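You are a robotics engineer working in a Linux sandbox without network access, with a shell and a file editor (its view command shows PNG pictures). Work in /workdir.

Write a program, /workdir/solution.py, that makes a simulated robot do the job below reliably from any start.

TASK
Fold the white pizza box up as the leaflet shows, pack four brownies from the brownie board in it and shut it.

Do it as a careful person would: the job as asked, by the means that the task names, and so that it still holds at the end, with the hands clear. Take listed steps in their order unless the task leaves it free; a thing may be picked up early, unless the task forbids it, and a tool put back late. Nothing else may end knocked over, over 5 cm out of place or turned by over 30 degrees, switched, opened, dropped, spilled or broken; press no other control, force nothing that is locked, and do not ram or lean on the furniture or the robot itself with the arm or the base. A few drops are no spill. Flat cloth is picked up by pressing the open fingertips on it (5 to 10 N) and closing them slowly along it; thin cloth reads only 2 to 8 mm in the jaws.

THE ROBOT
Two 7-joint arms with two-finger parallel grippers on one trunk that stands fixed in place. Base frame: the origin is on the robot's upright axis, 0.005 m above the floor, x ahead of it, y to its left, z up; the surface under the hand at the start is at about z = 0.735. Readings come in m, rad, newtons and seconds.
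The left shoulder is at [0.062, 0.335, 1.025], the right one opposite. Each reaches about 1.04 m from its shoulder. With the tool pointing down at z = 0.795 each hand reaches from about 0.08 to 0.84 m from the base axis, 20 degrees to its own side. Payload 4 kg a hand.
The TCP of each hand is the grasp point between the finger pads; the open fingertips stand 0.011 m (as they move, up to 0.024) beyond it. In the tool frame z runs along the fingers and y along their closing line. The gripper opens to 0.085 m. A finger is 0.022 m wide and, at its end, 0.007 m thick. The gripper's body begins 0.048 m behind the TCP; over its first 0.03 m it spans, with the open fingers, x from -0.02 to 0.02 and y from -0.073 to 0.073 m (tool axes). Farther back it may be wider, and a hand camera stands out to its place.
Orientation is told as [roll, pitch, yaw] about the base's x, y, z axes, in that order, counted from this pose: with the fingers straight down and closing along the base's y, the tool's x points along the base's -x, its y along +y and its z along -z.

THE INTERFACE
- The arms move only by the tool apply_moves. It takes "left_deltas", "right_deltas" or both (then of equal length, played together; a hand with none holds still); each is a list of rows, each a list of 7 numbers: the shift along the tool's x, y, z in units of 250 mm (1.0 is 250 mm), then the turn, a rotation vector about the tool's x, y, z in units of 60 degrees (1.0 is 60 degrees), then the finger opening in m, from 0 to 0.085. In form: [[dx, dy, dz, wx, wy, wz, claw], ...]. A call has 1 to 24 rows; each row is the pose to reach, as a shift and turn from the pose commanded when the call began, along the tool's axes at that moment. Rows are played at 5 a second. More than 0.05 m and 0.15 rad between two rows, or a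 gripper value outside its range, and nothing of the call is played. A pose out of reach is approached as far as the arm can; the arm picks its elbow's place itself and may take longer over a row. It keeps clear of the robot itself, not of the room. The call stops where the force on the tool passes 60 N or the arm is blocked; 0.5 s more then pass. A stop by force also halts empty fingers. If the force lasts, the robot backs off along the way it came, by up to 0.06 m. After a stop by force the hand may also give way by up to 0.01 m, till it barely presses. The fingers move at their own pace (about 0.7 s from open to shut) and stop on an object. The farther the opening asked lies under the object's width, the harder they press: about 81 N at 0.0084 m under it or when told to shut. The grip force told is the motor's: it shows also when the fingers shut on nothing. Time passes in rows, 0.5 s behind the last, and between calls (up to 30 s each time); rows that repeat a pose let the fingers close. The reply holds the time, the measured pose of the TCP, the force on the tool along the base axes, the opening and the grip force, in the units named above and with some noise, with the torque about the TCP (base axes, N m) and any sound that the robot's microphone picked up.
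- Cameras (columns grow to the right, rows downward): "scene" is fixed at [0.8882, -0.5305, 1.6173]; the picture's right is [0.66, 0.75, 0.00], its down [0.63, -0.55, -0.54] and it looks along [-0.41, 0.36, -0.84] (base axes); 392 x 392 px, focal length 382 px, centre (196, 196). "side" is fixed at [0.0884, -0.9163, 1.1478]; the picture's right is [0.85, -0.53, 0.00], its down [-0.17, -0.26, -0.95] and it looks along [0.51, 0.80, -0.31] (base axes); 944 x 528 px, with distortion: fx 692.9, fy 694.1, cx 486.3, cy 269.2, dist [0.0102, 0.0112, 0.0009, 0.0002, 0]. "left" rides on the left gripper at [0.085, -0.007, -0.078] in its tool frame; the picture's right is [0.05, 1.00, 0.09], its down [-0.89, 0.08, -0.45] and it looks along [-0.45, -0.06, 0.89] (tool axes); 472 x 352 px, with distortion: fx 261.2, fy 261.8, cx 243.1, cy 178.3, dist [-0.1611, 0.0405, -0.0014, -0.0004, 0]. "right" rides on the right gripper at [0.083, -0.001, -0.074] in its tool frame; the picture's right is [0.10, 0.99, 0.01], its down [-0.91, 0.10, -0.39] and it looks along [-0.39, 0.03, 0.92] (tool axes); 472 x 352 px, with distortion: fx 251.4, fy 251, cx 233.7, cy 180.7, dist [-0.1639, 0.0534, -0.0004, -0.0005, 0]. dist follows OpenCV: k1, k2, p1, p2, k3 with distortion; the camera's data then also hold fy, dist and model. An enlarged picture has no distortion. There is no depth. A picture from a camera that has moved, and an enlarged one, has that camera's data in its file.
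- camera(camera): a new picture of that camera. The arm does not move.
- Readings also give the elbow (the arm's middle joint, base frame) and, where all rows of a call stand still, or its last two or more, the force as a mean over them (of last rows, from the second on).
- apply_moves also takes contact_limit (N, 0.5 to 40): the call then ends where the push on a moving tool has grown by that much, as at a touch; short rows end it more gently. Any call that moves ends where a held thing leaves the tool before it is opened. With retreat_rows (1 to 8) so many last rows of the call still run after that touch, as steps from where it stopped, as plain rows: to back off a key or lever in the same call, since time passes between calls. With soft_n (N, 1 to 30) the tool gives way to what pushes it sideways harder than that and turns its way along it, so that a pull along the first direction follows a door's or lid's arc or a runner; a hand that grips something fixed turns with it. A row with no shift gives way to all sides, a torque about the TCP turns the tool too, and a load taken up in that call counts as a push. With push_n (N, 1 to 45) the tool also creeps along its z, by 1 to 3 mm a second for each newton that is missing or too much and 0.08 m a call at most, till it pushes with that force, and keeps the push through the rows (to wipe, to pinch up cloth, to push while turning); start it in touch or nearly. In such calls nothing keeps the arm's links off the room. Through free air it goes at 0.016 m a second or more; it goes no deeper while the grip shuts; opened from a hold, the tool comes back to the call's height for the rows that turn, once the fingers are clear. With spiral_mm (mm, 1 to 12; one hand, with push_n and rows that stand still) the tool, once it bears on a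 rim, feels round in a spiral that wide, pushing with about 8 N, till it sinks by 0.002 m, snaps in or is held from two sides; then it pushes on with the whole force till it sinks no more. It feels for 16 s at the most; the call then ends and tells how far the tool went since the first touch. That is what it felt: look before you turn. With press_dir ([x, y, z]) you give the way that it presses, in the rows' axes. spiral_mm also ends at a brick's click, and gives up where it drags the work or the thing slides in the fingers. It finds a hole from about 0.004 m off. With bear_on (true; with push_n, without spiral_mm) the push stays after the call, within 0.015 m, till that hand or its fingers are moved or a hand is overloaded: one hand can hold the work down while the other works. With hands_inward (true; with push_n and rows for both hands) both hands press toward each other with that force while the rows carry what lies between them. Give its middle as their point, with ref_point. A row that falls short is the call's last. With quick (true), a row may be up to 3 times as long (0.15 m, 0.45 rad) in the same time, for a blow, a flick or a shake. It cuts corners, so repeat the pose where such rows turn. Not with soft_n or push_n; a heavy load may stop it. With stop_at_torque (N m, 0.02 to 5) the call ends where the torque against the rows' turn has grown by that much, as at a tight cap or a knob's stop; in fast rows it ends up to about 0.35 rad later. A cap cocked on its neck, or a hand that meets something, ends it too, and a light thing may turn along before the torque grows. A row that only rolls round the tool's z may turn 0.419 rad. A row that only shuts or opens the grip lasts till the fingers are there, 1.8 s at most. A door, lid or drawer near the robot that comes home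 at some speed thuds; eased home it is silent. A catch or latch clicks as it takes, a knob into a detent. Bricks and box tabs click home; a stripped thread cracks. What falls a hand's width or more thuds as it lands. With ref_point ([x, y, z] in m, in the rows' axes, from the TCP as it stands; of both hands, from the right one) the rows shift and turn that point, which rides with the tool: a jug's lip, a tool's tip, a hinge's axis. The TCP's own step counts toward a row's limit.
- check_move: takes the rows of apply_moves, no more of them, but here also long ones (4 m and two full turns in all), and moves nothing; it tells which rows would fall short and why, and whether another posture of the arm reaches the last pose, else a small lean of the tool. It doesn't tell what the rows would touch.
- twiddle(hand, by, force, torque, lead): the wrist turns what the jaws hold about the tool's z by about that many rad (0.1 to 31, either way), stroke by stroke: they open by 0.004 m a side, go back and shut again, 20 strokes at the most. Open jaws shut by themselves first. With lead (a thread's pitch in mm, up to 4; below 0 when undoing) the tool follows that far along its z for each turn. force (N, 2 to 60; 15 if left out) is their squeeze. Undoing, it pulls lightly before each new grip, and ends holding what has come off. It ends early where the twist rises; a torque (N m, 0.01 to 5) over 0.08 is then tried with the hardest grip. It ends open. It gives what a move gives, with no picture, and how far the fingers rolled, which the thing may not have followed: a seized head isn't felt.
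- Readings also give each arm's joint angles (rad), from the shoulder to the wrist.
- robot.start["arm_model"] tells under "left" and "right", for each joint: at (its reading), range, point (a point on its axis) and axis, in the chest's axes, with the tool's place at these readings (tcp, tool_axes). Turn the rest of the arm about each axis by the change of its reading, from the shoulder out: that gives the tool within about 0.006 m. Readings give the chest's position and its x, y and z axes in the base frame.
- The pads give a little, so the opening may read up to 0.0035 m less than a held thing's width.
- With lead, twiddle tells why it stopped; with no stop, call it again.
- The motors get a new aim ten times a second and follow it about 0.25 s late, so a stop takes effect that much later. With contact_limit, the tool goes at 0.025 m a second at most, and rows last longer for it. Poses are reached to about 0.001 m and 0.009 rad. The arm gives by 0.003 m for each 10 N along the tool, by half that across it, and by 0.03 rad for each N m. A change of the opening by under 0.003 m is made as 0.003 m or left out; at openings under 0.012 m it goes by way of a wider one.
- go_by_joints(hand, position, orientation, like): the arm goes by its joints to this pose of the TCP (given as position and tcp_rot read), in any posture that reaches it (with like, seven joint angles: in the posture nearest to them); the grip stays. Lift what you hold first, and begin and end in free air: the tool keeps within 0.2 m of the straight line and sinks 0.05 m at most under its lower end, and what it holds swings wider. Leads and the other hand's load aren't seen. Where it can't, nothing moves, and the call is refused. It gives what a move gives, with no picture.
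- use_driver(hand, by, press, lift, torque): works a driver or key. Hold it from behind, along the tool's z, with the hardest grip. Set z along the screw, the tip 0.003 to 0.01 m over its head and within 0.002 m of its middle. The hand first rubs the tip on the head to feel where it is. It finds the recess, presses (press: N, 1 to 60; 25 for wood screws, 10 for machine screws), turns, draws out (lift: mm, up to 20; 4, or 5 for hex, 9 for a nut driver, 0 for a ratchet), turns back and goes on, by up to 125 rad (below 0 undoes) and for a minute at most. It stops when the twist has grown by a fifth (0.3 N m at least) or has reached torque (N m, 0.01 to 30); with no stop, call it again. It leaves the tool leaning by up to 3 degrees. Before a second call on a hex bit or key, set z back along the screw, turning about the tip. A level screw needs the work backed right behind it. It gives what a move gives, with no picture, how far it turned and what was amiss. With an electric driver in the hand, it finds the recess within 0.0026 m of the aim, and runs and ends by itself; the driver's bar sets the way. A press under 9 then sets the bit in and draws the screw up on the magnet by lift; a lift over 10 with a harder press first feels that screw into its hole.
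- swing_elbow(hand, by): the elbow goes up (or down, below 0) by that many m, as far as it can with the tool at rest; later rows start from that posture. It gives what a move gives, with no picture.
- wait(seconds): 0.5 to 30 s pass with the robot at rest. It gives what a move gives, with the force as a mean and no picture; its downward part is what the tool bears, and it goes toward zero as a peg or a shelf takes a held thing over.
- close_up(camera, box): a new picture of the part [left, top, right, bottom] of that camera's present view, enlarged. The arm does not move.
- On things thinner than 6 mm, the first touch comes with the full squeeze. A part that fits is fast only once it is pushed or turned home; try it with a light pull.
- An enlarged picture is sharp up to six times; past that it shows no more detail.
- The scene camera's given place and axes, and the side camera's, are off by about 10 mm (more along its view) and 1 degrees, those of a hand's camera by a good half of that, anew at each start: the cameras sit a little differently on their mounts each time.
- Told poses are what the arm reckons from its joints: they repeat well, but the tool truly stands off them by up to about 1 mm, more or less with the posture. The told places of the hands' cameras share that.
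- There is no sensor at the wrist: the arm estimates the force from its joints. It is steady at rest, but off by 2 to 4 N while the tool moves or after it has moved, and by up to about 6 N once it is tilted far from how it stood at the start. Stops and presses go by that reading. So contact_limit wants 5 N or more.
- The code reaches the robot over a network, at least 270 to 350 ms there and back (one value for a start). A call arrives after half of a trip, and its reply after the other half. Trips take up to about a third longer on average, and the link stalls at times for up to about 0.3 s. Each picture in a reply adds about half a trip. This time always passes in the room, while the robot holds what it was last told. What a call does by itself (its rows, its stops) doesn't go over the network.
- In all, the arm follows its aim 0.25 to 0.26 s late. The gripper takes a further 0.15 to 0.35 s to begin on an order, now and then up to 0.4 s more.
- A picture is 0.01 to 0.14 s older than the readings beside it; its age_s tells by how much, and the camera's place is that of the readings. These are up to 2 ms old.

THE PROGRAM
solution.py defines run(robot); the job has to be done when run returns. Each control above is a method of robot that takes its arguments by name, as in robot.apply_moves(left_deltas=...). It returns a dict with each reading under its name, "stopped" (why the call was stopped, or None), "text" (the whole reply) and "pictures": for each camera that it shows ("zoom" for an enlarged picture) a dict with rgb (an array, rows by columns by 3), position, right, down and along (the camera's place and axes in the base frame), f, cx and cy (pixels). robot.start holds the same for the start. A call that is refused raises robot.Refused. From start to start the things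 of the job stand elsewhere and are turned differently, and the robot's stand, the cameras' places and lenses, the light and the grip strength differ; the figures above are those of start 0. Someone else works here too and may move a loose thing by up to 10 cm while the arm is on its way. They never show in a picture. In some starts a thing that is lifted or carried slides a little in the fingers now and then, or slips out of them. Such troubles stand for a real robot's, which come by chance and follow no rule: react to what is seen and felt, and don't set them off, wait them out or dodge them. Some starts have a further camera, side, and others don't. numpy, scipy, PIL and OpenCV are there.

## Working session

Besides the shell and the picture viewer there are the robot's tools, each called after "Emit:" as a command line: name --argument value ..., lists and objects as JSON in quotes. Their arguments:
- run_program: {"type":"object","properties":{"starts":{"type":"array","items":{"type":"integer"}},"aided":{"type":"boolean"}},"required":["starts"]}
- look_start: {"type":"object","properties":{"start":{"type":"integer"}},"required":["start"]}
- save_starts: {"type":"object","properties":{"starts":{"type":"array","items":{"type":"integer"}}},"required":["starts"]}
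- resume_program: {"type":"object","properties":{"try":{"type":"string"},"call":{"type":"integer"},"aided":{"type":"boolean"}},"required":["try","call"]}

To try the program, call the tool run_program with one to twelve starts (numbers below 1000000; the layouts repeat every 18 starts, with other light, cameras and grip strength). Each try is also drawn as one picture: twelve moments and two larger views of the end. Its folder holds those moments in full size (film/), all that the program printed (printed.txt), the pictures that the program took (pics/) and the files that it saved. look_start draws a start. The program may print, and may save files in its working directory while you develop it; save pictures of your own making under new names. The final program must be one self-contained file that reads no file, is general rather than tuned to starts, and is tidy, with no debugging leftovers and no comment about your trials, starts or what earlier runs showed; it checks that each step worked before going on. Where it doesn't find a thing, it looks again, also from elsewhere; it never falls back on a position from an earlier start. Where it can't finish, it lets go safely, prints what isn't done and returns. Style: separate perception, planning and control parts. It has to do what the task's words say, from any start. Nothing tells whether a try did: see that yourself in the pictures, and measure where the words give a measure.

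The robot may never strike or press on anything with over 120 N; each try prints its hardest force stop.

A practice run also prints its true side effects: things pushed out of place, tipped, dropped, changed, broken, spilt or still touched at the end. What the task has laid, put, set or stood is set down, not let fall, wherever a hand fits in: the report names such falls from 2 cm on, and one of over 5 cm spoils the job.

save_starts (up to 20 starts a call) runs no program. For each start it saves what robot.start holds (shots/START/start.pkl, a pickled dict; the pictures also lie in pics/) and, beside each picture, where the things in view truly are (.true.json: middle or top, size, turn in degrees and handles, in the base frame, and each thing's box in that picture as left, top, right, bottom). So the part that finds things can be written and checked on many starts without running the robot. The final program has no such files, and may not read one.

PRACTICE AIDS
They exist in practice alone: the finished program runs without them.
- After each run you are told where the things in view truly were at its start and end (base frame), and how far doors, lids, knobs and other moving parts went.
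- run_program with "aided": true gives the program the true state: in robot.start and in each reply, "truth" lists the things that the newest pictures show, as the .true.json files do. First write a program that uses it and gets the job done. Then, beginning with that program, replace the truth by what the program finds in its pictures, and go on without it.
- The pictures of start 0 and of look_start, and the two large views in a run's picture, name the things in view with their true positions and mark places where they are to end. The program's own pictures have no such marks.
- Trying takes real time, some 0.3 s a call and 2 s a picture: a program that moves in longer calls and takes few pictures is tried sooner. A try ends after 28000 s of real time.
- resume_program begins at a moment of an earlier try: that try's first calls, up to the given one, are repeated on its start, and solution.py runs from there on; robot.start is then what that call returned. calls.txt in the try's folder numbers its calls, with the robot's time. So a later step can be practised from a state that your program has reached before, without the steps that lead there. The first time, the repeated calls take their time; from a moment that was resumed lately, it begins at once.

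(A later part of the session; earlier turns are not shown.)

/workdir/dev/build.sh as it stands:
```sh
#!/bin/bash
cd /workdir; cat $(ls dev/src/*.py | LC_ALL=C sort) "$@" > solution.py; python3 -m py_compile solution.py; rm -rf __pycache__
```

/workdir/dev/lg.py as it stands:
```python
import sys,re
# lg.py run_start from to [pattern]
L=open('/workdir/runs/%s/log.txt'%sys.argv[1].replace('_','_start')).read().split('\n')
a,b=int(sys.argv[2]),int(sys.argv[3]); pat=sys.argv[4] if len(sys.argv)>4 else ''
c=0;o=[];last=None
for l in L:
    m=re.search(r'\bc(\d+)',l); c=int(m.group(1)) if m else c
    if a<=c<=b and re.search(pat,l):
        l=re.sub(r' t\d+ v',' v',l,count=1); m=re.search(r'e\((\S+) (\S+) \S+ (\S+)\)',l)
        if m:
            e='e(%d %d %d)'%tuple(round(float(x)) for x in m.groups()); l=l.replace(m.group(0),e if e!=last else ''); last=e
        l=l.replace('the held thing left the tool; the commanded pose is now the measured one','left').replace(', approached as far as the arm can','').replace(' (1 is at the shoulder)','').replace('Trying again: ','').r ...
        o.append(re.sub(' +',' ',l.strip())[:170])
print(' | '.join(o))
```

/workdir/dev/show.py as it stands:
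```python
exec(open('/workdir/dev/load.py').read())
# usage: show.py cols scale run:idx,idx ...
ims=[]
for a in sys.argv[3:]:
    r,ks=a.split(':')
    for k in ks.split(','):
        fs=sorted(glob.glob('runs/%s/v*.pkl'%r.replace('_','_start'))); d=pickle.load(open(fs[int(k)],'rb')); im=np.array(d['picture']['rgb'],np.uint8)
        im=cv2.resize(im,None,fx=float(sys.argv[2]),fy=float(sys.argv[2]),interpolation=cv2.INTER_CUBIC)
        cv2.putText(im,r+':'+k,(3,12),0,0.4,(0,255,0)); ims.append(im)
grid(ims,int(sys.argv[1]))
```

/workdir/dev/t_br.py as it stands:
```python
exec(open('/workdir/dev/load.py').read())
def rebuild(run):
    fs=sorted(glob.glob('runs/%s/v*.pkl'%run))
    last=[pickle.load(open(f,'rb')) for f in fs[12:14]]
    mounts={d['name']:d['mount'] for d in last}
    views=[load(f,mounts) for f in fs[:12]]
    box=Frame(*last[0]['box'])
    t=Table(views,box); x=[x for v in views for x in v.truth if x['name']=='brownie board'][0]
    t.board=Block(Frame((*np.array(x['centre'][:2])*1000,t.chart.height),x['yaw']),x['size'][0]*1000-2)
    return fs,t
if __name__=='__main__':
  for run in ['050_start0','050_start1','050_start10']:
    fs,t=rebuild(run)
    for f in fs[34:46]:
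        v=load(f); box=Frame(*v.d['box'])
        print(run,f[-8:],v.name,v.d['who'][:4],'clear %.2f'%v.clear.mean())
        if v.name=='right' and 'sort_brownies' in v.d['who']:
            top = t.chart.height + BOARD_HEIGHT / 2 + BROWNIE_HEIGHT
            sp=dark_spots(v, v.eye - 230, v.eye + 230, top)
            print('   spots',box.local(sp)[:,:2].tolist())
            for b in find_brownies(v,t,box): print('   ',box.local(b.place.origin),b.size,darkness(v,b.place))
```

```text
truly, parts that move: white pizza box left back ear turns from 90 (shut) to 0 (open) degrees: 0 at the start, -8.3 to 171.8 on the way, 89.4 at the end; white pizza box left side turns from 90 (shut) to 0 (open) degrees: 0 at the start, 0 to 138.4 on the way, 89.6 at the end; white pizza box left lid wing turns from 90 (shut) to 0 (open) degrees: 0 at the start, 0 to 172 on the way, 91.5 at the end; white pizza box back wall turns from 90 (shut) to 0 (open) degrees: -0 at the start, -0.5 to 87.9 on the way, 87.3 at the end; white pizza box left front ear turns from 90 (shut) to 0 (open) degrees: -0 at the start, -8.3 to 143.6 on the way, 89.5 at the end; white pizza box lid turns from 90 (shut) to 0 (open) degrees: 0 at the start, 0 to 95.4 on the way, 95.4 at the end; white pizza box front wall turns from 90 (shut) to 0 (open) degrees: -0 at the start, -0 to 91.8 on the way, 89.3 at the end; white pizza box wall top turns from 90 (shut) to 0 (open) degrees: -0 at the start, -0 to 99.1 on the way, 90.8 at the end
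The box is folded, packed and shut.

start 120: the program ran to its end; ended at 738 s after 372 calls; force stops 0; side effects: none; picture: runs/177_start120/film.png
truly, at the start (base frame, m): white pizza box middle [0.452, 0.145, 0.75], turned -70.0 degrees; brownie middle [0.512, -0.245, 0.773], turned -44.0 degrees; white pizza box inside top [0.453, 0.146, 0.752], turned -70.0 degrees; brownie middle [0.548, -0.108, 0.773], turned -62.0 degrees; brownie middle [0.475, -0.09, 0.773], turned 179.0 degrees; brownie middle [0.422, -0.172, 0.773], turned -33.0 degrees; white pizza box back wall middle [0.544, 0.179, 0.75], turned to -0.0 degrees (shut 90.0, open 0.0); white pizza box left back ear middle [0.507, 0.28, 0.75], turned to 0.0 degrees (shut 90.0, open 0.0); white pizza box right back ear middle [0.58, 0.077, 0.75], turned to 0.0 degrees (shut 90.0, open 0.0); white pizza box lid middle [0.632, 0.21, 0.75], turned to 0.0 degrees (shut 90.0, open 0.0); white pizza box left side middle [0.415, 0.247, 0.75], turned to 0.0 degrees (shut 90.0, open 0.0); brownie board middle [0.499, -0.161, 0.755], turned 73.0 degrees; white pizza box right side middle [0.488, 0.044, 0.75], turned to 0.0 degrees (shut 90.0, open 0.0); white pizza box left lid wing middle [0.601, 0.304, 0.75], turned to 0.0 degrees (shut 90.0, open 0.0); white pizza box right lid wing middle [0.668, 0.119, 0.75], turned to 0.0 degrees (shut 90.0, open 0.0); white pizza box front wall middle [0.359, 0.112, 0.75], turned to -0.0 degrees (shut 90.0, open 0.0)
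truly, at the end (base frame, m): white pizza box middle [0.509, 0.18, 0.75], turned -95.0 degrees; brownie middle [0.512, -0.245, 0.773], turned -44.0 degrees; white pizza box inside top [0.51, 0.18, 0.752], turned -95.0 degrees; brownie middle [0.548, -0.108, 0.773], turned -62.0 degrees; brownie middle [0.475, -0.09, 0.773], turned 179.0 degrees; brownie middle [0.422, -0.172, 0.773], turned -33.0 degrees; white pizza box left back ear middle [0.586, 0.239, 0.774], turned to 92.7 degrees (shut 90.0, open 0.0); white pizza box right back ear middle [0.576, 0.11, 0.774], turned to 92.5 degrees (shut 90.0, open 0.0); white pizza box left side middle [0.516, 0.269, 0.772], turned to 84.2 degrees (shut 90.0, open 0.0); white pizza box right side middle [0.502, 0.092, 0.772], turned to 84.2 degrees (shut 90.0, open 0.0); white pizza box left front ear middle [0.437, 0.248, 0.775], turned to 82.9 degrees (shut 90.0, open 0.0); white pizza box right lid wing middle [0.694, 0.067, 0.751], turned to 0.0 degrees (shut 90.0, open 0.0); white pizza box back wall middle [0.607, 0.173, 0.751], turned to 0.0 degrees (shut 90.0, open 0.0); white pizza box inner wall middle [0.428, 0.187, 0.796], turned to 71.6 degrees (shut 90.0, open 0.0); white pizza box left lid wing middle [0.71, 0.263, 0.751], turned to 0.0 degrees (shut 90.0, open 0.0); white pizza box right front ear middle [0.428, 0.125, 0.775], turned to 82.9 degrees (shut 90.0, open 0.0)
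truly, parts that move: white pizza box back wall turns from 90 (shut) to 0 (open) degrees: -0 at the start, -0.1 to 0.1 on the way, 0 at the end; white pizza box left back ear turns from 90 (shut) to 0 (open) degrees: 0 at the start, -12.7 to 171.9 on the way, 92.7 at the end; white pizza box right back ear turns from 90 (shut) to 0 (open) degrees: 0 at the start, -17.3 to 172 on the way, 92.5 at the end; white pizza box lid turns from 90 (shut) to 0 (open) degrees: 0 at the start, 0 to 0 on the way, -0 at the end; white pizza box left side turns from 90 (shut) to 0 (open) degrees: 0 at the start, 0 to 140.4 on the way, 84.2 at the end; white pizza box right side turns from 90 (shut) to 0 (open) degrees: 0 at the start, 0 to 142.2 on the way, 84.2 at the end; white pizza box left lid wing turns from 90 (shut) to 0 (open) degrees: 0 at the start, 0 to 0 on the way, 0 at the end; white pizza box right lid wing turns from 90 (shut) to 0 (open) degrees: 0 at the start, 0 to 0 on the way, 0 at the end
Trying again: the tabs haven't clicked in.
Trying again: the tabs haven't clicked in.
Trying again: the tabs haven't clicked in.
Trying again: the tabs haven't clicked in.
Stopped: the tabs haven't clicked in. Not done: locking the front wall, raising the lid, folding the lid's flaps, packing the brownies, shutting the box.

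start 121: the program ran to its end; ended at 931 s after 427 calls; force stops 0; side effects: none; picture: runs/177_start121/film.png
truly, at the start (base frame, m): white pizza box middle [0.486, 0.247, 0.748], turned 47.0 degrees; brownie middle [0.544, -0.138, 0.772], turned -22.0 degrees; white pizza box inside top [0.484, 0.249, 0.75], turned 47.0 degrees; brownie middle [0.463, -0.122, 0.772], turned 82.0 degrees; brownie middle [0.471, -0.252, 0.772], turned -83.0 degrees; brownie middle [0.578, -0.21, 0.772], turned -54.0 degrees; brownie board middle [0.516, -0.183, 0.753], turned 3.0 degrees; white pizza box left side middle [0.412, 0.168, 0.748], turned to 0.0 degrees (shut 90.0, open 0.0); white pizza box left front ear middle [0.486, 0.1, 0.748], turned to -0.0 degrees (shut 90.0, open 0.0); white pizza box left back ear middle [0.341, 0.235, 0.748], turned to 0.0 degrees (shut 90.0, open 0.0); white pizza box front wall middle [0.558, 0.181, 0.748], turned to -0.0 degrees (shut 90.0, open 0.0); white pizza box back wall middle [0.414, 0.314, 0.748], turned to -0.0 degrees (shut 90.0, open 0.0); white pizza box wall top middle [0.576, 0.164, 0.748], turned to -0.0 degrees (shut 90.0, open 0.0); box leaflet middle [0.85, -0.108, 0.879], turned -86.0 degrees; white pizza box inner wall middle [0.594, 0.147, 0.748], turned to 0.0 degrees (shut 90.0, open 0.0); white pizza box left lid wing middle [0.277, 0.308, 0.748], turned to 0.0 degrees (shut 90.0, open 0.0)
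truly, at the end (base frame, m): white pizza box middle [0.449, 0.171, 0.748], turned -30.0 degrees; brownie middle [0.436, 0.221, 0.763], turned 60.0 degrees; white pizza box inside top [0.45, 0.173, 0.75], turned -30.0 degrees; brownie middle [0.497, 0.186, 0.763], turned -30.0 degrees; brownie middle [0.406, 0.169, 0.763], turned -30.0 degrees; brownie middle [0.467, 0.135, 0.763], turned -120.0 degrees; brownie board middle [0.516, -0.183, 0.753], turned 3.0 degrees; white pizza box left back ear middle [0.432, 0.266, 0.77], turned to 89.4 degrees (shut 90.0, open 0.0); white pizza box back wall middle [0.488, 0.239, 0.77], turned to 87.3 degrees (shut 90.0, open 0.0); white pizza box lid middle [0.453, 0.177, 0.788], turned to 95.4 degrees (shut 90.0, open 0.0); white pizza box right back ear middle [0.54, 0.204, 0.77], turned to 89.4 degrees (shut 90.0, open 0.0); white pizza box left lid wing middle [0.381, 0.216, 0.771], turned to 90.7 degrees (shut 90.0, open 0.0); white pizza box left side middle [0.374, 0.214, 0.77], turned to 89.6 degrees (shut 90.0, open 0.0); white pizza box right lid wing middle [0.522, 0.135, 0.771], turned to 94.3 degrees (shut 90.0, open 0.0); white pizza box right side middle [0.524, 0.128, 0.77], turned to 89.6 degrees (shut 90.0, open 0.0); white pizza box wall top middle [0.413, 0.107, 0.791], turned to 90.7 degrees (shut 90.0, open 0.0)
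truly, parts that move: white pizza box left side turns from 90 (shut) to 0 (open) degrees: 0 at the start, 0 to 135.8 on the way, 89.6 at the end; white pizza box left front ear turns from 90 (shut) to 0 (open) degrees: -0 at the start, -3 to 141.6 on the way, 89.5 at the end; white pizza box left back ear turns from 90 (shut) to 0 (open) degrees: 0 at the start, -3 to 172 on the way, 89.4 at the end; white pizza box front wall turns from 90 (shut) to 0 (open) degrees: -0 at the start, -0 to 92.1 on the way, 89.3 at the end; white pizza box back wall turns from 90 (shut) to 0 (open) degrees: -0 at the start, -0.3 to 90.1 on the way, 87.3 at the end; white pizza box wall top turns from 90 (shut) to 0 (open) degrees: -0 at the start, -0 to 98.6 on the way, 90.7 at the end; white pizza box inner wall turns from 90 (shut) to 0 (open) degrees: 0 at the start, 0 to 107.6 on the way, 88.3 at the end; white pizza box left lid wing turns from 90 (shut) to 0 (open) degrees: 0 at the start, 0 to 172 on the way, 90.7 at the end
The box is folded, packed and shut.

start 122: the program ran to its end; ended at 905 s after 424 calls; force stops 0; side effects: none; picture: runs/177_start122/film.png
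truly, at the start (base frame, m): white pizza box middle [0.524, 0.273, 0.749], turned -51.0 degrees; brownie middle [0.468, -0.218, 0.772], turned -157.0 degrees; white pizza box inside top [0.525, 0.274, 0.75], turned -51.0 degrees; brownie middle [0.396, -0.164, 0.772], turned -39.0 degrees; brownie middle [0.526, -0.166, 0.772], turned 129.0 degrees; brownie middle [0.459, -0.117, 0.772], turned -142.0 degrees; brownie board middle [0.474, -0.17, 0.753], turned 139.0 degrees; box leaflet middle [0.751, -0.288, 0.88], turned -101.0 degrees; white pizza box front wall middle [0.447, 0.211, 0.749], turned to -0.0 degrees (shut 90.0, open 0.0); white pizza box right front ear middle [0.514, 0.126, 0.749], turned to -0.0 degrees (shut 90.0, open 0.0); white pizza box wall top middle [0.428, 0.195, 0.749], turned to -0.0 degrees (shut 90.0, open 0.0); white pizza box right side middle [0.592, 0.189, 0.749], turned to 0.0 degrees (shut 90.0, open 0.0); white pizza box inner wall middle [0.409, 0.18, 0.749], turned to 0.0 degrees (shut 90.0, open 0.0); white pizza box left front ear middle [0.378, 0.293, 0.749], turned to -0.0 degrees (shut 90.0, open 0.0); white pizza box back wall middle [0.6, 0.334, 0.749], turned to -0.0 degrees (shut 90.0, open 0.0); white pizza box left side middle [0.456, 0.357, 0.749], turned to 0.0 degrees (shut 90.0, open 0.0)
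truly, at the end (base frame, m): white pizza box middle [0.473, 0.205, 0.749], turned -20.0 degrees; brownie middle [0.455, 0.251, 0.764], turned -111.0 degrees; white pizza box inside top [0.474, 0.207, 0.75], turned -20.0 degrees; brownie middle [0.521, 0.227, 0.764], turned -21.0 degrees; brownie middle [0.434, 0.195, 0.764], turned 160.0 degrees; brownie middle [0.499, 0.172, 0.764], turned 159.0 degrees; white pizza box left back ear middle [0.441, 0.296, 0.77], turned to 89.4 degrees (shut 90.0, open 0.0); white pizza box back wall middle [0.5, 0.278, 0.77], turned to 87.3 degrees (shut 90.0, open 0.0); brownie board middle [0.474, -0.17, 0.753], turned 139.0 degrees; white pizza box lid middle [0.476, 0.212, 0.788], turned to 95.4 degrees (shut 90.0, open 0.0); white pizza box right back ear middle [0.557, 0.253, 0.77], turned to 89.4 degrees (shut 90.0, open 0.0); white pizza box left lid wing middle [0.399, 0.239, 0.772], turned to 91.2 degrees (shut 90.0, open 0.0); white pizza box left side middle [0.392, 0.236, 0.77], turned to 89.6 degrees (shut 90.0, open 0.0); box leaflet middle [0.751, -0.288, 0.88], turned -101.0 degrees; white pizza box right lid wing middle [0.552, 0.182, 0.772], turned to 91.4 degrees (shut 90.0, open 0.0); white pizza box right side middle [0.555, 0.175, 0.77], turned to 89.6 degrees (shut 90.0, open 0.0)
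truly, parts that move: white pizza box front wall turns from 90 (shut) to 0 (open) degrees: -0 at the start, -0 to 91.8 on the way, 89.3 at the end; white pizza box right front ear turns from 90 (shut) to 0 (open) degrees: -0 at the start, -8.6 to 142.9 on the way, 89.5 at the end; white pizza box wall top turns from 90 (shut) to 0 (open) degrees: -0 at the start, -0 to 98.6 on the way, 89.9 at the end; white pizza box right side turns from 90 (shut) to 0 (open) degrees: 0 at the start, 0 to 138.5 on the way, 89.6 at the end; white pizza box inner wall turns from 90 (shut) to 0 (open) degrees: 0 at the start, 0 to 109.5 on the way, 89.1 at the end; white pizza box left front ear turns from 90 (shut) to 0 (open) degrees: -0 at the start, -0.8 to 142 on the way, 89.5 at the end; white pizza box back wall turns from 90 (shut) to 0 (open) degrees: -0 at the start, -0.3 to 87.8 on the way, 87.3 at the end; white pizza box left side turns from 90 (shut) to 0 (open) degrees: 0 at the start, 0 to 134.6 on the way, 89.6 at the end
The box is folded, packed and shut.

start 123: the program ran to its end; ended at 1398 s after 781 calls; force stops 0; side effects: none; picture: runs/177_start123/film.png
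truly, at the start (base frame, m): white pizza box middle [0.482, 0.128, 0.741], turned 10.0 degrees; brownie middle [0.586, -0.201, 0.765], turned 129.0 degrees; white pizza box inside top [0.482, 0.129, 0.742], turned 10.0 degrees; brownie middle [0.455, -0.223, 0.765], turned -31.0 degrees; brownie middle [0.483, -0.138, 0.765], turned -109.0 degrees; brownie middle [0.545, -0.27, 0.765], turned -23.0 degrees; white pizza box right side middle [0.589, 0.146, 0.741], turned to 0.0 degrees (shut 90.0, open 0.0); white pizza box back wall middle [0.466, 0.225, 0.741], turned to -0.0 degrees (shut 90.0, open 0.0); white pizza box front wall middle [0.498, 0.031, 0.741], turned to -0.0 degrees (shut 90.0, open 0.0); white pizza box right back ear middle [0.572, 0.242, 0.741], turned to 0.0 degrees (shut 90.0, open 0.0); white pizza box right front ear middle [0.605, 0.047, 0.741], turned to -0.0 degrees (shut 90.0, open 0.0); white pizza box wall top middle [0.502, 0.006, 0.741], turned to -0.0 degrees (shut 90.0, open 0.0); white pizza box left side middle [0.375, 0.11, 0.741], turned to 0.0 degrees (shut 90.0, open 0.0); white pizza box inner wall middle [0.507, -0.018, 0.741], turned to 0.0 degrees (shut 90.0, open 0.0); brownie board middle [0.515, -0.214, 0.745], turned -113.0 degrees; white pizza box left back ear middle [0.359, 0.206, 0.741], turned to 0.0 degrees (shut 90.0, open 0.0)
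truly, at the end (base frame, m): white pizza box middle [0.455, 0.17, 0.741], turned -31.0 degrees; brownie middle [0.445, 0.219, 0.756], turned -121.0 degrees; white pizza box inside top [0.456, 0.171, 0.742], turned -31.0 degrees; brownie middle [0.505, 0.184, 0.756], turned -31.0 degrees; brownie middle [0.413, 0.168, 0.756], turned 149.0 degrees; brownie middle [0.545, -0.27, 0.765], turned -23.0 degrees; white pizza box lid flap middle [0.529, 0.294, 0.915], turned to 48.1 degrees (shut 90.0, open 0.0); white pizza box wall top middle [0.418, 0.107, 0.784], turned to 90.4 degrees (shut 90.0, open 0.0); white pizza box left lid wing middle [0.445, 0.314, 0.839], turned to 89.1 degrees (shut 90.0, open 0.0); white pizza box inner wall middle [0.42, 0.11, 0.763], turned to 88.7 degrees (shut 90.0, open 0.0); white pizza box front wall middle [0.416, 0.104, 0.763], turned to 89.3 degrees (shut 90.0, open 0.0); white pizza box right lid wing middle [0.586, 0.23, 0.839], turned to 91.1 degrees (shut 90.0, open 0.0); white pizza box right front ear middle [0.469, 0.076, 0.763], turned to 89.5 degrees (shut 90.0, open 0.0); white pizza box lid middle [0.524, 0.285, 0.832], turned to 43.2 degrees (shut 90.0, open 0.0); white pizza box left front ear middle [0.367, 0.137, 0.763], turned to 89.5 degrees (shut 90.0, open 0.0); white pizza box right side middle [0.53, 0.126, 0.763], turned to 89.4 degrees (shut 90.0, open 0.0)
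truly, parts that move: white pizza box right side turns from 90 (shut) to 0 (open) degrees: 0 at the start, 0 to 140.1 on the way, 89.4 at the end; white pizza box back wall turns from 90 (shut) to 0 (open) degrees: -0 at the start, -0.3 to 80.6 on the way, 30.7 at the end; white pizza box front wall turns from 90 (shut) to 0 (open) degrees: -0 at the start, -0 to 92 on the way, 89.3 at the end; white pizza box right back ear turns from 90 (shut) to 0 (open) degrees: 0 at the start, -12.1 to 171.4 on the way, 92.3 at the end; white pizza box right front ear turns from 90 (shut) to 0 (open) degrees: -0 at the start, -12.1 to 142.1 on the way, 89.5 at the end; white pizza box wall top turns from 90 (shut) to 0 (open) degrees: -0 at the start, -0 to 98.6 on the way, 90.4 at the end; white pizza box left side turns from 90 (shut) to 0 (open) degrees: 0 at the start, 0 to 138.5 on the way, 89.4 at the end; white pizza box inner wall turns from 90 (shut) to 0 (open) degrees: 0 at the start, 0 to 109.7 on the way, 88.7 at the end
Trying again: the brownie isn't where it was.
Trying again: the brownie isn't where it was.
Trying again: the brownie isn't where it was.
Trying again: the brownie isn't where it was.
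Trying again: the brownie isn't where it was.
Trying again: the brownie isn't where it was.
Trying again: the brownie isn't where it was.
Trying again: the brownie isn't where it was.
Trying again: the brownie isn't where it was.
Trying again: the brownie isn't where it was.
Trying again: the brownie isn't where it was.
Trying again: the brownie isn't where it was.
Trying again: the brownie isn't where it was.
Trying again: the brownie isn't where it was.
Trying again: the brownie isn't where it was.
Trying again: the brownie isn't where it was.
Trying again: the brownie isn't where it was.
Trying again: the brownie isn't where it was.
Trying again: the brownie isn't where it was.
Stopped: not all four brownies are in the box. Not done: packing the brownies, shutting the box.

start 124: the program ran to its end; ended at 1090 s after 539 calls; force stops 0; side effects: none; picture: runs/177_start124/film.png
truly, at the start (base frame, m): white pizza box middle [0.431, 0.138, 0.748], turned -51.0 degrees; brownie middle [0.508, -0.102, 0.771], turned 119.0 degrees; white pizza box inside top [0.432, 0.139, 0.75], turned -51.0 degrees; brownie middle [0.397, -0.096, 0.771], turned 73.0 degrees; brownie middle [0.375, -0.206, 0.771], turned -39.0 degrees; brownie middle [0.501, -0.191, 0.771], turned 40.0 degrees; white pizza box back wall middle [0.507, 0.2, 0.748], turned to -0.0 degrees (shut 90.0, open 0.0); white pizza box left back ear middle [0.439, 0.283, 0.748], turned to 0.0 degrees (shut 90.0, open 0.0); white pizza box lid middle [0.58, 0.258, 0.748], turned to 0.0 degrees (shut 90.0, open 0.0); white pizza box left lid wing middle [0.52, 0.336, 0.748], turned to 0.0 degrees (shut 90.0, open 0.0); white pizza box left side middle [0.363, 0.222, 0.748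], turned to 0.0 degrees (shut 90.0, open 0.0); white pizza box right back ear middle [0.574, 0.115, 0.748], turned to 0.0 degrees (shut 90.0, open 0.0); white pizza box right lid wing middle [0.643, 0.183, 0.748], turned to 0.0 degrees (shut 90.0, open 0.0); white pizza box lid flap middle [0.649, 0.313, 0.748], turned to 0.0 degrees (shut 90.0, open 0.0); white pizza box right side middle [0.498, 0.054, 0.748], turned to 0.0 degrees (shut 90.0, open 0.0); brownie board middle [0.441, -0.168, 0.752], turned -89.0 degrees
truly, at the end (base frame, m): white pizza box middle [0.449, 0.19, 0.748], turned -30.0 degrees; brownie middle [0.435, 0.24, 0.763], turned 60.0 degrees; white pizza box inside top [0.449, 0.191, 0.75], turned -30.0 degrees; brownie middle [0.497, 0.206, 0.763], turned -30.0 degrees; brownie middle [0.406, 0.188, 0.763], turned 150.0 degrees; brownie middle [0.466, 0.153, 0.763], turned 60.0 degrees; white pizza box left back ear middle [0.431, 0.285, 0.77], turned to 89.4 degrees (shut 90.0, open 0.0); brownie board middle [0.441, -0.168, 0.752], turned -89.0 degrees; white pizza box back wall middle [0.487, 0.257, 0.77], turned to 87.3 degrees (shut 90.0, open 0.0); white pizza box lid middle [0.452, 0.196, 0.788], turned to 95.1 degrees (shut 90.0, open 0.0); white pizza box right back ear middle [0.539, 0.223, 0.77], turned to 89.4 degrees (shut 90.0, open 0.0); white pizza box left lid wing middle [0.381, 0.234, 0.772], turned to 93.7 degrees (shut 90.0, open 0.0); white pizza box left side middle [0.373, 0.233, 0.77], turned to 89.6 degrees (shut 90.0, open 0.0); box leaflet middle [0.746, -0.369, 0.879], turned -88.0 degrees; white pizza box right lid wing middle [0.522, 0.153, 0.772], turned to 91.5 degrees (shut 90.0, open 0.0); white pizza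 box right side middle [0.524, 0.147, 0.77], turned to 89.6 degrees (shut 90.0, open 0.0)
truly, parts that move: white pizza box back wall turns from 90 (shut) to 0 (open) degrees: -0 at the start, -0.4 to 89.2 on the way, 87.3 at the end; white pizza box left back ear turns from 90 (shut) to 0 (open) degrees: 0 at the start, -5.1 to 171.9 on the way, 89.4 at the end; white pizza box lid turns from 90 (shut) to 0 (open) degrees: 0 at the start, 0 to 95.1 on the way, 95.1 at the end; white pizza box left lid wing turns from 90 (shut) to 0 (open) degrees: 0 at the start, 0 to 172 on the way, 93.7 at the end; white pizza box left side turns from 90 (shut) to 0 (open) degrees: 0 at the start, 0 to 136.8 on the way, 89.6 at the end; white pizza box right back ear turns from 90 (shut) to 0 (open) degrees: 0 at the start, -6.8 to 171.8 on the way, 89.4 at the end; white pizza box right lid wing turns from 90 (shut) to 0 (open) degrees: 0 at the start, 0 to 172 on the way, 91.5 at the end; white pizza box lid flap turns from 90 (shut) to 0 (open) degrees: 0 at the start, -4.9 to 108.5 on the way, 84.4 at the end
Trying again: the brownie slips in the fingers.
Trying again: the brownie slips in the fingers.
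Trying again: the brownie slips in the fingers.
Trying again: the brownie slips in the fingers.
The box is folded, packed and shut.

start 125: the program ran to its end; ended at 1105 s after 553 calls; force stops 0; side effects: none; picture: runs/177_start125/film.png
truly, at the start (base frame, m): white pizza box middle [0.454, 0.155, 0.74], turned -111.0 degrees; brownie middle [0.522, -0.261, 0.765], turned -175.0 degrees; white pizza box inside top [0.455, 0.154, 0.742], turned -111.0 degrees; brownie middle [0.463, -0.186, 0.765], turned -7.0 degrees; brownie middle [0.489, -0.113, 0.765], turned 64.0 degrees; brownie middle [0.583, -0.196, 0.765], turned 113.0 degrees; brownie board middle [0.517, -0.193, 0.745], turned 57.0 degrees; white pizza box back wall middle [0.545, 0.12, 0.74], turned to -0.0 degrees (shut 90.0, open 0.0); white pizza box left back ear middle [0.583, 0.221, 0.74], turned to 0.0 degrees (shut 90.0, open 0.0); white pizza box left side middle [0.492, 0.256, 0.74], turned to 0.0 degrees (shut 90.0, open 0.0); white pizza box lid middle [0.632, 0.087, 0.74], turned to 0.0 degrees (shut 90.0, open 0.0); white pizza box right back ear middle [0.506, 0.019, 0.74], turned to 0.0 degrees (shut 90.0, open 0.0); white pizza box right side middle [0.415, 0.054, 0.74], turned to 0.0 degrees (shut 90.0, open 0.0); white pizza box left lid wing middle [0.67, 0.177, 0.74], turned to 0.0 degrees (shut 90.0, open 0.0); white pizza box front wall middle [0.362, 0.19, 0.74], turned to -0.0 degrees (shut 90.0, open 0.0); white pizza box left front ear middle [0.399, 0.292, 0.74], turned to -0.0 degrees (shut 90.0, open 0.0)
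truly, at the end (base frame, m): white pizza box middle [0.461, 0.202, 0.74], turned -30.0 degrees; brownie middle [0.45, 0.252, 0.755], turned 60.0 degrees; white pizza box inside top [0.462, 0.204, 0.742], turned -30.0 degrees; brownie middle [0.511, 0.217, 0.755], turned -30.0 degrees; brownie middle [0.419, 0.2, 0.755], turned 150.0 degrees; brownie middle [0.48, 0.166, 0.755], turned 150.0 degrees; white pizza box left back ear middle [0.444, 0.297, 0.762], turned to 89.5 degrees (shut 90.0, open 0.0); brownie board middle [0.517, -0.193, 0.745], turned 57.0 degrees; white pizza box back wall middle [0.499, 0.269, 0.762], turned to 89.1 degrees (shut 90.0, open 0.0); white pizza box lid middle [0.464, 0.207, 0.78], turned to 93.5 degrees (shut 90.0, open 0.0); white pizza box left lid wing middle [0.391, 0.247, 0.763], turned to 88.4 degrees (shut 90.0, open 0.0); white pizza box left side middle [0.386, 0.246, 0.762], turned to 89.4 degrees (shut 90.0, open 0.0); white pizza box right back ear middle [0.552, 0.234, 0.762], turned to 89.5 degrees (shut 90.0, open 0.0); white pizza box right lid wing middle [0.534, 0.164, 0.763], turned to 88.6 degrees (shut 90.0, open 0.0); white pizza box wall top middle [0.424, 0.138, 0.783], turned to 87.7 degrees (shut 90.0, open 0.0); white pizza box right side middle [0.536, 0.159, 0.762], turned to 89.4 degrees (shut 90.0, open 0.0)
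truly, parts that move: white pizza box back wall turns from 90 (shut) to 0 (open) degrees: -0 at the start, -0.2 to 89.3 on the way, 89.1 at the end; white pizza box left back ear turns from 90 (shut) to 0 (open) degrees: 0 at the start, -13.6 to 171.7 on the way, 89.5 at the end; white pizza box left side turns from 90 (shut) to 0 (open) degrees: 0 at the start, 0 to 140.9 on the way, 89.4 at the end; white pizza box lid turns from 90 (shut) to 0 (open) degrees: 0 at the start, 0 to 93.5 on the way, 93.5 at the end; white pizza box right back ear turns from 90 (shut) to 0 (open) degrees: 0 at the start, -11.5 to 172 on the way, 89.5 at the end; white pizza box right side turns from 90 (shut) to 0 (open) degrees: 0 at the start, 0 to 139.9 on the way, 89.4 at the end; white pizza box left lid wing turns from 90 (shut) to 0 (open) degrees: 0 at the start, 0 to 172 on the way, 88.4 at the end; white pizza box front wall turns from 90 (shut) to 0 (open) degrees: -0 at the start, -0 to 91.8 on the way, 89.3 at the end
Trying again: the brownie slips in the fingers.
Trying again: the brownie slips in the fingers.
Trying again: the brownie slips in the fingers.
Trying again: the brownie slips in the fingers.
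Trying again: the brownie isn't where it was.
The box is folded, packed and shut.

start 126: the program ran to its end; ended at 937 s after 438 calls; force stops 0; side effects: none; picture: runs/177_start126/film.png
truly, at the start (base frame, m): white pizza box middle [0.529, 0.042, 0.737], turned 9.0 degrees; brownie middle [0.517, -0.35, 0.76], turned 29.0 degrees; white pizza box inside top [0.529, 0.044, 0.738], turned 9.0 degrees; brownie middle [0.427, -0.301, 0.76], turned -126.0 degrees; brownie middle [0.353, -0.324, 0.76], turned -2.0 degrees; brownie middle [0.408, -0.396, 0.76], turned 85.0 degrees; brownie board middle [0.426, -0.348, 0.741], turned -57.0 degrees; white pizza box front wall middle [0.545, -0.055, 0.737], turned to -0.0 degrees (shut 90.0, open 0.0); white pizza box right side middle [0.636, 0.059, 0.737], turned to 0.0 degrees (shut 90.0, open 0.0); white pizza box wall top middle [0.549, -0.079, 0.737], turned to -0.0 degrees (shut 90.0, open 0.0); white pizza box left side middle [0.422, 0.025, 0.737], turned to 0.0 degrees (shut 90.0, open 0.0); white pizza box back wall middle [0.514, 0.139, 0.737], turned to -0.0 degrees (shut 90.0, open 0.0); white pizza box right front ear middle [0.652, -0.04, 0.737], turned to -0.0 degrees (shut 90.0, open 0.0); white pizza box inner wall middle [0.553, -0.103, 0.737], turned to 0.0 degrees (shut 90.0, open 0.0); white pizza box left front ear middle [0.439, -0.074, 0.737], turned to -0.0 degrees (shut 90.0, open 0.0); white pizza box right back ear middle [0.62, 0.156, 0.737], turned to 0.0 degrees (shut 90.0, open 0.0)
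truly, at the end (base frame, m): white pizza box middle [0.497, 0.101, 0.737], turned 1.0 degrees; brownie middle [0.46, 0.136, 0.751], turned 1.0 degrees; white pizza box inside top [0.497, 0.102, 0.738], turned 1.0 degrees; brownie middle [0.531, 0.138, 0.751], turned 1.0 degrees; brownie middle [0.463, 0.07, 0.751], turned -89.0 degrees; brownie middle [0.532, 0.077, 0.751], turned 91.0 degrees; brownie board middle [0.426, -0.348, 0.741], turned -57.0 degrees; white pizza box back wall middle [0.497, 0.178, 0.759], turned to 87.3 degrees (shut 90.0, open 0.0); white pizza box left back ear middle [0.434, 0.174, 0.758], turned to 89.4 degrees (shut 90.0, open 0.0); white pizza box right back ear middle [0.559, 0.175, 0.758], turned to 89.4 degrees (shut 90.0, open 0.0); white pizza box wall top middle [0.498, 0.027, 0.78], turned to 89.5 degrees (shut 90.0, open 0.0); white pizza box front wall middle [0.498, 0.024, 0.759], turned to 89.3 degrees (shut 90.0, open 0.0); white pizza box lid middle [0.497, 0.108, 0.777], turned to 95.2 degrees (shut 90.0, open 0.0); white pizza box left front ear middle [0.439, 0.027, 0.759], turned to 89.5 degrees (shut 90.0, open 0.0); white pizza box inner wall middle [0.498, 0.031, 0.759], turned to 89.6 degrees (shut 90.0, open 0.0); white pizza box lid flap middle [0.498, 0.036, 0.757], turned to 84.4 degrees (shut 90.0, open 0.0)
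truly, parts that move: white pizza box front wall turns from 90 (shut) to 0 (open) degrees: -0 at the start, -0 to 92 on the way, 89.3 at the end; white pizza box right side turns from 90 (shut) to 0 (open) degrees: 0 at the start, 0 to 134.7 on the way, 89.6 at the end; white pizza box wall top turns from 90 (shut) to 0 (open) degrees: -0 at the start, -0 to 98.6 on the way, 89.5 at the end; white pizza box left side turns from 90 (shut) to 0 (open) degrees: 0 at the start, 0 to 138 on the way, 89.6 at the end; white pizza box back wall turns from 90 (shut) to 0 (open) degrees: -0 at the start, -0.1 to 87.3 on the way, 87.3 at the end; white pizza box right front ear turns from 90 (shut) to 0 (open) degrees: -0 at the start, -1.1 to 141 on the way, 89.5 at the end; white pizza box inner wall turns from 90 (shut) to 0 (open) degrees: 0 at the start, 0 to 108.8 on the way, 89.6 at the end; white pizza box left front ear turns from 90 (shut) to 0 (open) degrees: -0 at the start, -7.7 to 141.3 on the way, 89.5 at the end
Trying again: the brownie isn't where it was.
The box is folded, packed and shut.

start 127: the program ran to its end; ended at 936 s after 430 calls; force stops 0; side effects: none; picture: runs/177_start127/film.png
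truly, at the start (base frame, m): white pizza box middle [0.596, 0.148, 0.742], turned -106.0 degrees; brownie middle [0.547, -0.199, 0.765], turned -112.0 degrees; white pizza box inside top [0.598, 0.147, 0.743], turned -106.0 degrees; brownie middle [0.508, -0.282, 0.765], turned -115.0 degrees; brownie middle [0.492, -0.153, 0.765], turned 117.0 degrees; brownie middle [0.406, -0.209, 0.765], turned 57.0 degrees; white pizza box front wall middle [0.501, 0.174, 0.742], turned to -0.0 degrees (shut 90.0, open 0.0); white pizza box wall top middle [0.477, 0.181, 0.742], turned to -0.0 degrees (shut 90.0, open 0.0); white pizza box inner wall middle [0.454, 0.188, 0.742], turned to 0.0 degrees (shut 90.0, open 0.0); white pizza box left front ear middle [0.529, 0.279, 0.742], turned to -0.0 degrees (shut 90.0, open 0.0); white pizza box right front ear middle [0.47, 0.071, 0.742], turned to -0.0 degrees (shut 90.0, open 0.0); brownie board middle [0.494, -0.2, 0.746], turned -39.0 degrees; white pizza box left side middle [0.625, 0.252, 0.742], turned to 0.0 degrees (shut 90.0, open 0.0); white pizza box right side middle [0.567, 0.044, 0.742], turned to 0.0 degrees (shut 90.0, open 0.0); white pizza box back wall middle [0.691, 0.121, 0.742], turned to -0.0 degrees (shut 90.0, open 0.0); white pizza box left back ear middle [0.719, 0.225, 0.742], turned to 0.0 degrees (shut 90.0, open 0.0)
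truly, at the end (base frame, m): white pizza box middle [0.49, 0.187, 0.742], turned -20.0 degrees; brownie middle [0.47, 0.231, 0.756], turned 70.0 degrees; white pizza box inside top [0.491, 0.189, 0.743], turned -20.0 degrees; brownie middle [0.536, 0.208, 0.756], turned 70.0 degrees; brownie middle [0.449, 0.175, 0.756], turned -110.0 degrees; brownie middle [0.514, 0.15, 0.756], turned -110.0 degrees; brownie board middle [0.494, -0.2, 0.746], turned -39.0 degrees; white pizza box left back ear middle [0.457, 0.277, 0.763], turned to 89.4 degrees (shut 90.0, open 0.0); white pizza box back wall middle [0.517, 0.26, 0.764], turned to 87.2 degrees (shut 90.0, open 0.0); white pizza box lid middle [0.492, 0.194, 0.782], turned to 95.2 degrees (shut 90.0, open 0.0); white pizza box left lid wing middle [0.415, 0.22, 0.765], turned to 91.6 degrees (shut 90.0, open 0.0); white pizza box right back ear middle [0.574, 0.234, 0.763], turned to 89.4 degrees (shut 90.0, open 0.0); white pizza box left side middle [0.409, 0.217, 0.764], turned to 89.6 degrees (shut 90.0, open 0.0); white pizza box right lid wing middle [0.568, 0.163, 0.765], turned to 91.7 degrees (shut 90.0, open 0.0); white pizza box right side middle [0.571, 0.157, 0.764], turned to 89.6 degrees (shut 90.0, open 0.0); white pizza box wall top middle [0.465, 0.118, 0.785], turned to 89.5 degrees (shut 90.0, open 0.0)
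truly, parts that move: white pizza box front wall turns from 90 (shut) to 0 (open) degrees: -0 at the start, -0 to 91.7 on the way, 89.3 at the end; white pizza box wall top turns from 90 (shut) to 0 (open) degrees: -0 at the start, -0 to 99.1 on the way, 89.5 at the end; white pizza box inner wall turns from 90 (shut) to 0 (open) degrees: 0 at the start, 0 to 108.5 on the way, 89.5 at the end; white pizza box left front ear turns from 90 (shut) to 0 (open) degrees: -0 at the start, -10.4 to 144.1 on the way, 89.5 at the end; white pizza box right front ear turns from 90 (shut) to 0 (open) degrees: -0 at the start, -7.7 to 143.5 on the way, 89.5 at the end; white pizza box left side turns from 90 (shut) to 0 (open) degrees: 0 at the start, 0 to 139.3 on the way, 89.6 at the end; white pizza box right side turns from 90 (shut) to 0 (open) degrees: 0 at the start, 0 to 138.1 on the way, 89.6 at the end; white pizza box back wall turns from 90 (shut) to 0 (open) degrees: -0 at the start, -0.3 to 87.3 on the way, 87.2 at the end
The box is folded, packed and shut.

start 128: the program ran to its end; ended at 942 s after 444 calls; force stops 0; side effects: none; picture: runs/177_start128/film.png
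truly, at the start (base frame, m): white pizza box middle [0.477, 0.198, 0.736], turned -92.0 degrees; brownie middle [0.445, -0.04, 0.761], turned -142.0 degrees; white pizza box inside top [0.479, 0.198, 0.737], turned -92.0 degrees; brownie middle [0.418, -0.147, 0.761], turned 60.0 degrees; brownie middle [0.503, -0.207, 0.761], turned -26.0 degrees; brownie middle [0.539, -0.077, 0.761], turned -102.0 degrees; brownie board middle [0.472, -0.126, 0.741], turned 67.0 degrees; box leaflet middle [0.759, -0.16, 0.867], turned -87.0 degrees; white pizza box left side middle [0.481, 0.306, 0.736], turned to 0.0 degrees (shut 90.0, open 0.0); white pizza box back wall middle [0.575, 0.194, 0.736], turned to -0.0 degrees (shut 90.0, open 0.0); white pizza box left back ear middle [0.579, 0.302, 0.736], turned to 0.0 degrees (shut 90.0, open 0.0); white pizza box front wall middle [0.379, 0.202, 0.736], turned to -0.0 degrees (shut 90.0, open 0.0); white pizza box left front ear middle [0.381, 0.31, 0.736], turned to -0.0 degrees (shut 90.0, open 0.0); white pizza box wall top middle [0.354, 0.203, 0.736], turned to -0.0 degrees (shut 90.0, open 0.0); white pizza box right side middle [0.473, 0.09, 0.736], turned to 0.0 degrees (shut 90.0, open 0.0); white pizza box inner wall middle [0.329, 0.204, 0.736], turned to 0.0 degrees (shut 90.0, open 0.0)
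truly, at the end (base frame, m): white pizza box middle [0.462, 0.19, 0.736], turned -31.0 degrees; brownie middle [0.45, 0.239, 0.751], turned -121.0 degrees; white pizza box inside top [0.463, 0.191, 0.737], turned -31.0 degrees; brownie middle [0.512, 0.205, 0.751], turned -121.0 degrees; brownie middle [0.42, 0.189, 0.751], turned 59.0 degrees; brownie middle [0.48, 0.152, 0.751], turned -31.0 degrees; white pizza box left back ear middle [0.446, 0.285, 0.758], turned to 89.4 degrees (shut 90.0, open 0.0); white pizza box back wall middle [0.501, 0.257, 0.758], turned to 87.3 degrees (shut 90.0, open 0.0); brownie board middle [0.47, -0.125, 0.741], turned 67.0 degrees; white pizza box lid middle [0.465, 0.196, 0.776], turned to 95.4 degrees (shut 90.0, open 0.0); white pizza box left lid wing middle [0.395, 0.236, 0.759], turned to 92.8 degrees (shut 90.0, open 0.0); white pizza box left side middle [0.387, 0.234, 0.758], turned to 89.6 degrees (shut 90.0, open 0.0); white pizza box right back ear middle [0.553, 0.221, 0.758], turned to 89.4 degrees (shut 90.0, open 0.0); box leaflet middle [0.759, -0.16, 0.867], turned -87.0 degrees; white pizza box right lid wing middle [0.534, 0.153, 0.759], turned to 91.9 degrees (shut 90.0, open 0.0); white pizza box wall top middle [0.424, 0.127, 0.779], turned to 90.7 degrees (shut 90.0, open 0.0)
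truly, parts that move: white pizza box left side turns from 90 (shut) to 0 (open) degrees: 0 at the start, 0 to 135.3 on the way, 89.6 at the end; white pizza box back wall turns from 90 (shut) to 0 (open) degrees: -0 at the start, -0.1 to 89.6 on the way, 87.3 at the end; white pizza box left back ear turns from 90 (shut) to 0 (open) degrees: 0 at the start, -2 to 172 on the way, 89.4 at the end; white pizza box front wall turns from 90 (shut) to 0 (open) degrees: -0 at the start, -0 to 91.9 on the way, 89.3 at the end; white pizza box left front ear turns from 90 (shut) to 0 (open) degrees: -0 at the start, -2 to 140.8 on the way, 89.5 at the end; white pizza box wall top turns from 90 (shut) to 0 (open) degrees: -0 at the start, -0 to 98.3 on the way, 90.7 at the end; white pizza box right side turns from 90 (shut) to 0 (open) degrees: 0 at the start, 0 to 136.8 on the way, 89.6 at the end; white pizza box inner wall turns from 90 (shut) to 0 (open) degrees: 0 at the start, 0 to 108.1 on the way, 88.4 at the end
Trying again: the brownie slips in the fingers.
The box is folded, packed and shut.
```

```bash
cd /workdir; grep -h survey runs/177_*/log.txt | sed 's/.*board/b/; s/ e(.*//' | tr '\n' ' '; echo; python3 dev/lg.py 177_120 130 300 'PRINT|front|!|play r|begin'; echo; python3 dev/lg.py 177_123 360 420 'close_in|PRINT'; python3 dev/lg.py 177_125 300 600 'close_in|where'|sed 's/ t0//g';  python3 dev/lg.py 177_126 300 600 'close_in|where'|sed 's/ t0//g'
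```

```text
b(1,2 y0 s209/213) b(4,4 y1 s217/212) b(-3,5 y-1 s217/211) b(-1,1 y0 s213/213) b(0,-1 y1 s183/186) b(0,-2 y0 s189/192) b(1,0 y0 s199/201) b(0,-2 y0 s203/206) b(0,0 y0 s211/214) b(1,-2 y0 s197/200) b(0,2 y0 s189/192) b(-4,4 y0 s213/205) 
c131 v35 begin 0,-1,38 gl1.00 e(1 -1 0) | c136 v35 play r w50.3 g0 FW=12 WT=34 | c142 v38 see_front [19.5,21.0] e(1 -2 0) | c142 v38 front_stands [0.0] | c144 v39 see_front [19.5,21.0] | c150 v41 begin 2,2,37 gl0.40 | ! c158 stopped in row 3 (right hand): left | ! c160 stopped in row 3 (right hand): left | ! c163 stopped in row 2 (right hand): left | c171 v41 play r w12.7 g64 z10 90.6/69.2/104.8 tab(-10.68 3.04) w12.7 F(1,4) FW=90 IW=104 LFE=91 LS=88 RFE=91 RS=88 WT=69 | c175 v41 play r w9.1 g55 z10 90.4/65.2/114.7 tab(-5.99 3.28) w9.1 F(7,-6) e(2 -5 0) IW=114 WT=65 | c179 v41 play r w13.7 g0 z22 89.6/70.2/107.5 tab(-7.87 2.89) w13.7 F(2,38) IW=107 WT=70 | c183 v41 play r w22.0 g0 z75 51.8/44.0/68.2 tab(-16.26 53.86) w22.0 F(0,-1) e(2 -4 0) FW=51 IW=68 LFE=81 LS=82 RFE=82 RS=83 WT=44 | PRINT c188 the tabs haven't clicked in. | c193 v45 front_stands [0.0] e(1 -2 0) | c195 v46 see_front [46.5,105.0] | c201 v48 begin 2,0,37 gl1.00 | ! c210 stopped in row 3 (right hand): left | ! c213 stopped in row 2 (right hand): left | c221 v48 play r w9.1 g33 z10 90.5/61.1/118.4 tab(-6.09 3.69) w9.1 F(-1,6) FW=90 IW=118 LFE=89 LS=87 RFE=89 RS=87 WT=61 | c225 v48 play r w13.7 g0 z22 89.5/70.5/106.7 tab(-8.26 2.89) w13.7 F(-1,38) IW=106 WT=70 | c229 v48 play r w22.0 g0 z74 52.2/43.9/69.8 tab(-16.91 52.63) w22.0 F(1,0) FW=52 IW=69 LFE=82 LS=83 RFE=82 RS=83 WT=43 | PRINT c234 the tabs haven't clicked in. | c239 v52 front_stands [0.0] | c241 v53 see_front [46.5,106.5] | c247 v55 begin 1,2,37 gl1.00 | c265 v55 play r w9.1 g27 z8 90.6/59.0/120.3 tab(-6.13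 3.89) w9.1 F(-2,2) FW=90 IW=120 LFE=89 LS=87 RFE=89 RS=87 WT=59 | c269 v55 play r w13.7 g0 z22 89.4/70.6/106.0 tab(-8.72 2.93) w13.7 F(-2,36) IW=106 WT=70 | c273 v55 play r w22.0 g0 z75 52.3/43.5/70.4 tab(-16.99 52.46) w22.0 F(-1,2) FW=52 IW=70 LFE=82 LS=83 RFE=82 RS=83 WT=43 | PRINT c278 the tabs haven't clicked in. | c283 v59 front_stands [0.0] e(2 -2 0) | c285 v60 see_front [46.5,106.5] | c291 v62 begin 1,0,37 gl1.00

c393 v89 close_in (2,-1,14 y0 s45.6/48 t0)(14,0,14 y1 s45.6/48 t0) e(0 0 0) | PRINT c393 the brownie isn't where it was. | c414 v96 close_in (1,0,14 y0 s46.0/48 t0)(14,0,14 y2 s45.6/48 t0) | PRINT c414 the brownie isn't where it was.
c317 v73 close_in (-1,1,15 y-2 s46.5/48)(1,1,15 y0 s46.9/48) e(0 0 0) | c342 v80 close_in (-1,0,15 y-1 s46.5/48)(0,0,15 y-2 s46.5/48) | c368 v87 close_in (0,0,15 y-1 s46.5/48)(1,-1,15 y-2 s46.5/48) e(-1 0 0) | c402 v96 close_in (29,-1,15 y-1 s46.0/48)(-37,-43,15 y14 s41.0/48) | PRINT c402 the brownie isn't where it was. | c415 v101 close_in (-1,1,15 y1 s46.5/48)(2,0,15 y0 s46.9/48) | c443 v108 close_in (0,1,15 y0 s46.0/48)(2,0,15 y-1 s46.5/48) | c471 v115 close_in (0,2,15 y-1 s46.5/48)(0,2,15 y-1 s46.5/48) | c503 v122 close_in (-1,0,15 y0 s46.5/48)(2,1,15 y1 s46.5/48)
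c322 v75 close_in (58,-22,13 y3 s43.7/46)(-14,-55,13 y1 s44.6/46) e(1 -1 0) | PRINT c322 the brownie isn't where it was. | c335 v80 close_in (0,-1,13 y0 s44.6/46)(-1,-1,13 y0 s42.8/46) | c361 v87 close_in (1,0,13 y-1 s43.7/46)(-7,-1,13 y0 s43.3/46) | c391 v94 close_in (1,-2,13 y2 s44.6/46)(-1,-1,13 y1 s43.3/46)
```

```bash
cd /workdir; python3 dev/show.py 3 1 177_123:86,88 177_126:86; python3 dev/resume.py 177_120:37:175 '
p=A.pose("right"); q=front_frame(j.box).local(p.tips); j.box=j.box.sub(0,-(q[0]+3)); A.look("right"); ang(A.reply)
_print(err(),q,tab(j))
def go(z,o,lean=62,n=4):
    A.move(4 if z<22 else 40,right=[along_front(j.box,z,lean,-3-o/2,o)]*n); _print(z,o,"z%d g%d"%(j.box.local(A.pose("right").tips)[2],A.reply["right_grip_force"]),tab(j))
A.play("right",front_seat_strokes(j.box)[:1])
for o in (4,14,8.7,14,9.9,14,9.6,14,9.0,14,9.3): go(24,o)
for z in (15,8,2,-3,-7): go(z,9.3)
A.play("right",front_release_strokes(j.box)); _print(tab(j))
'
```

```text
[('177_120:37:175', 390.6)]
```

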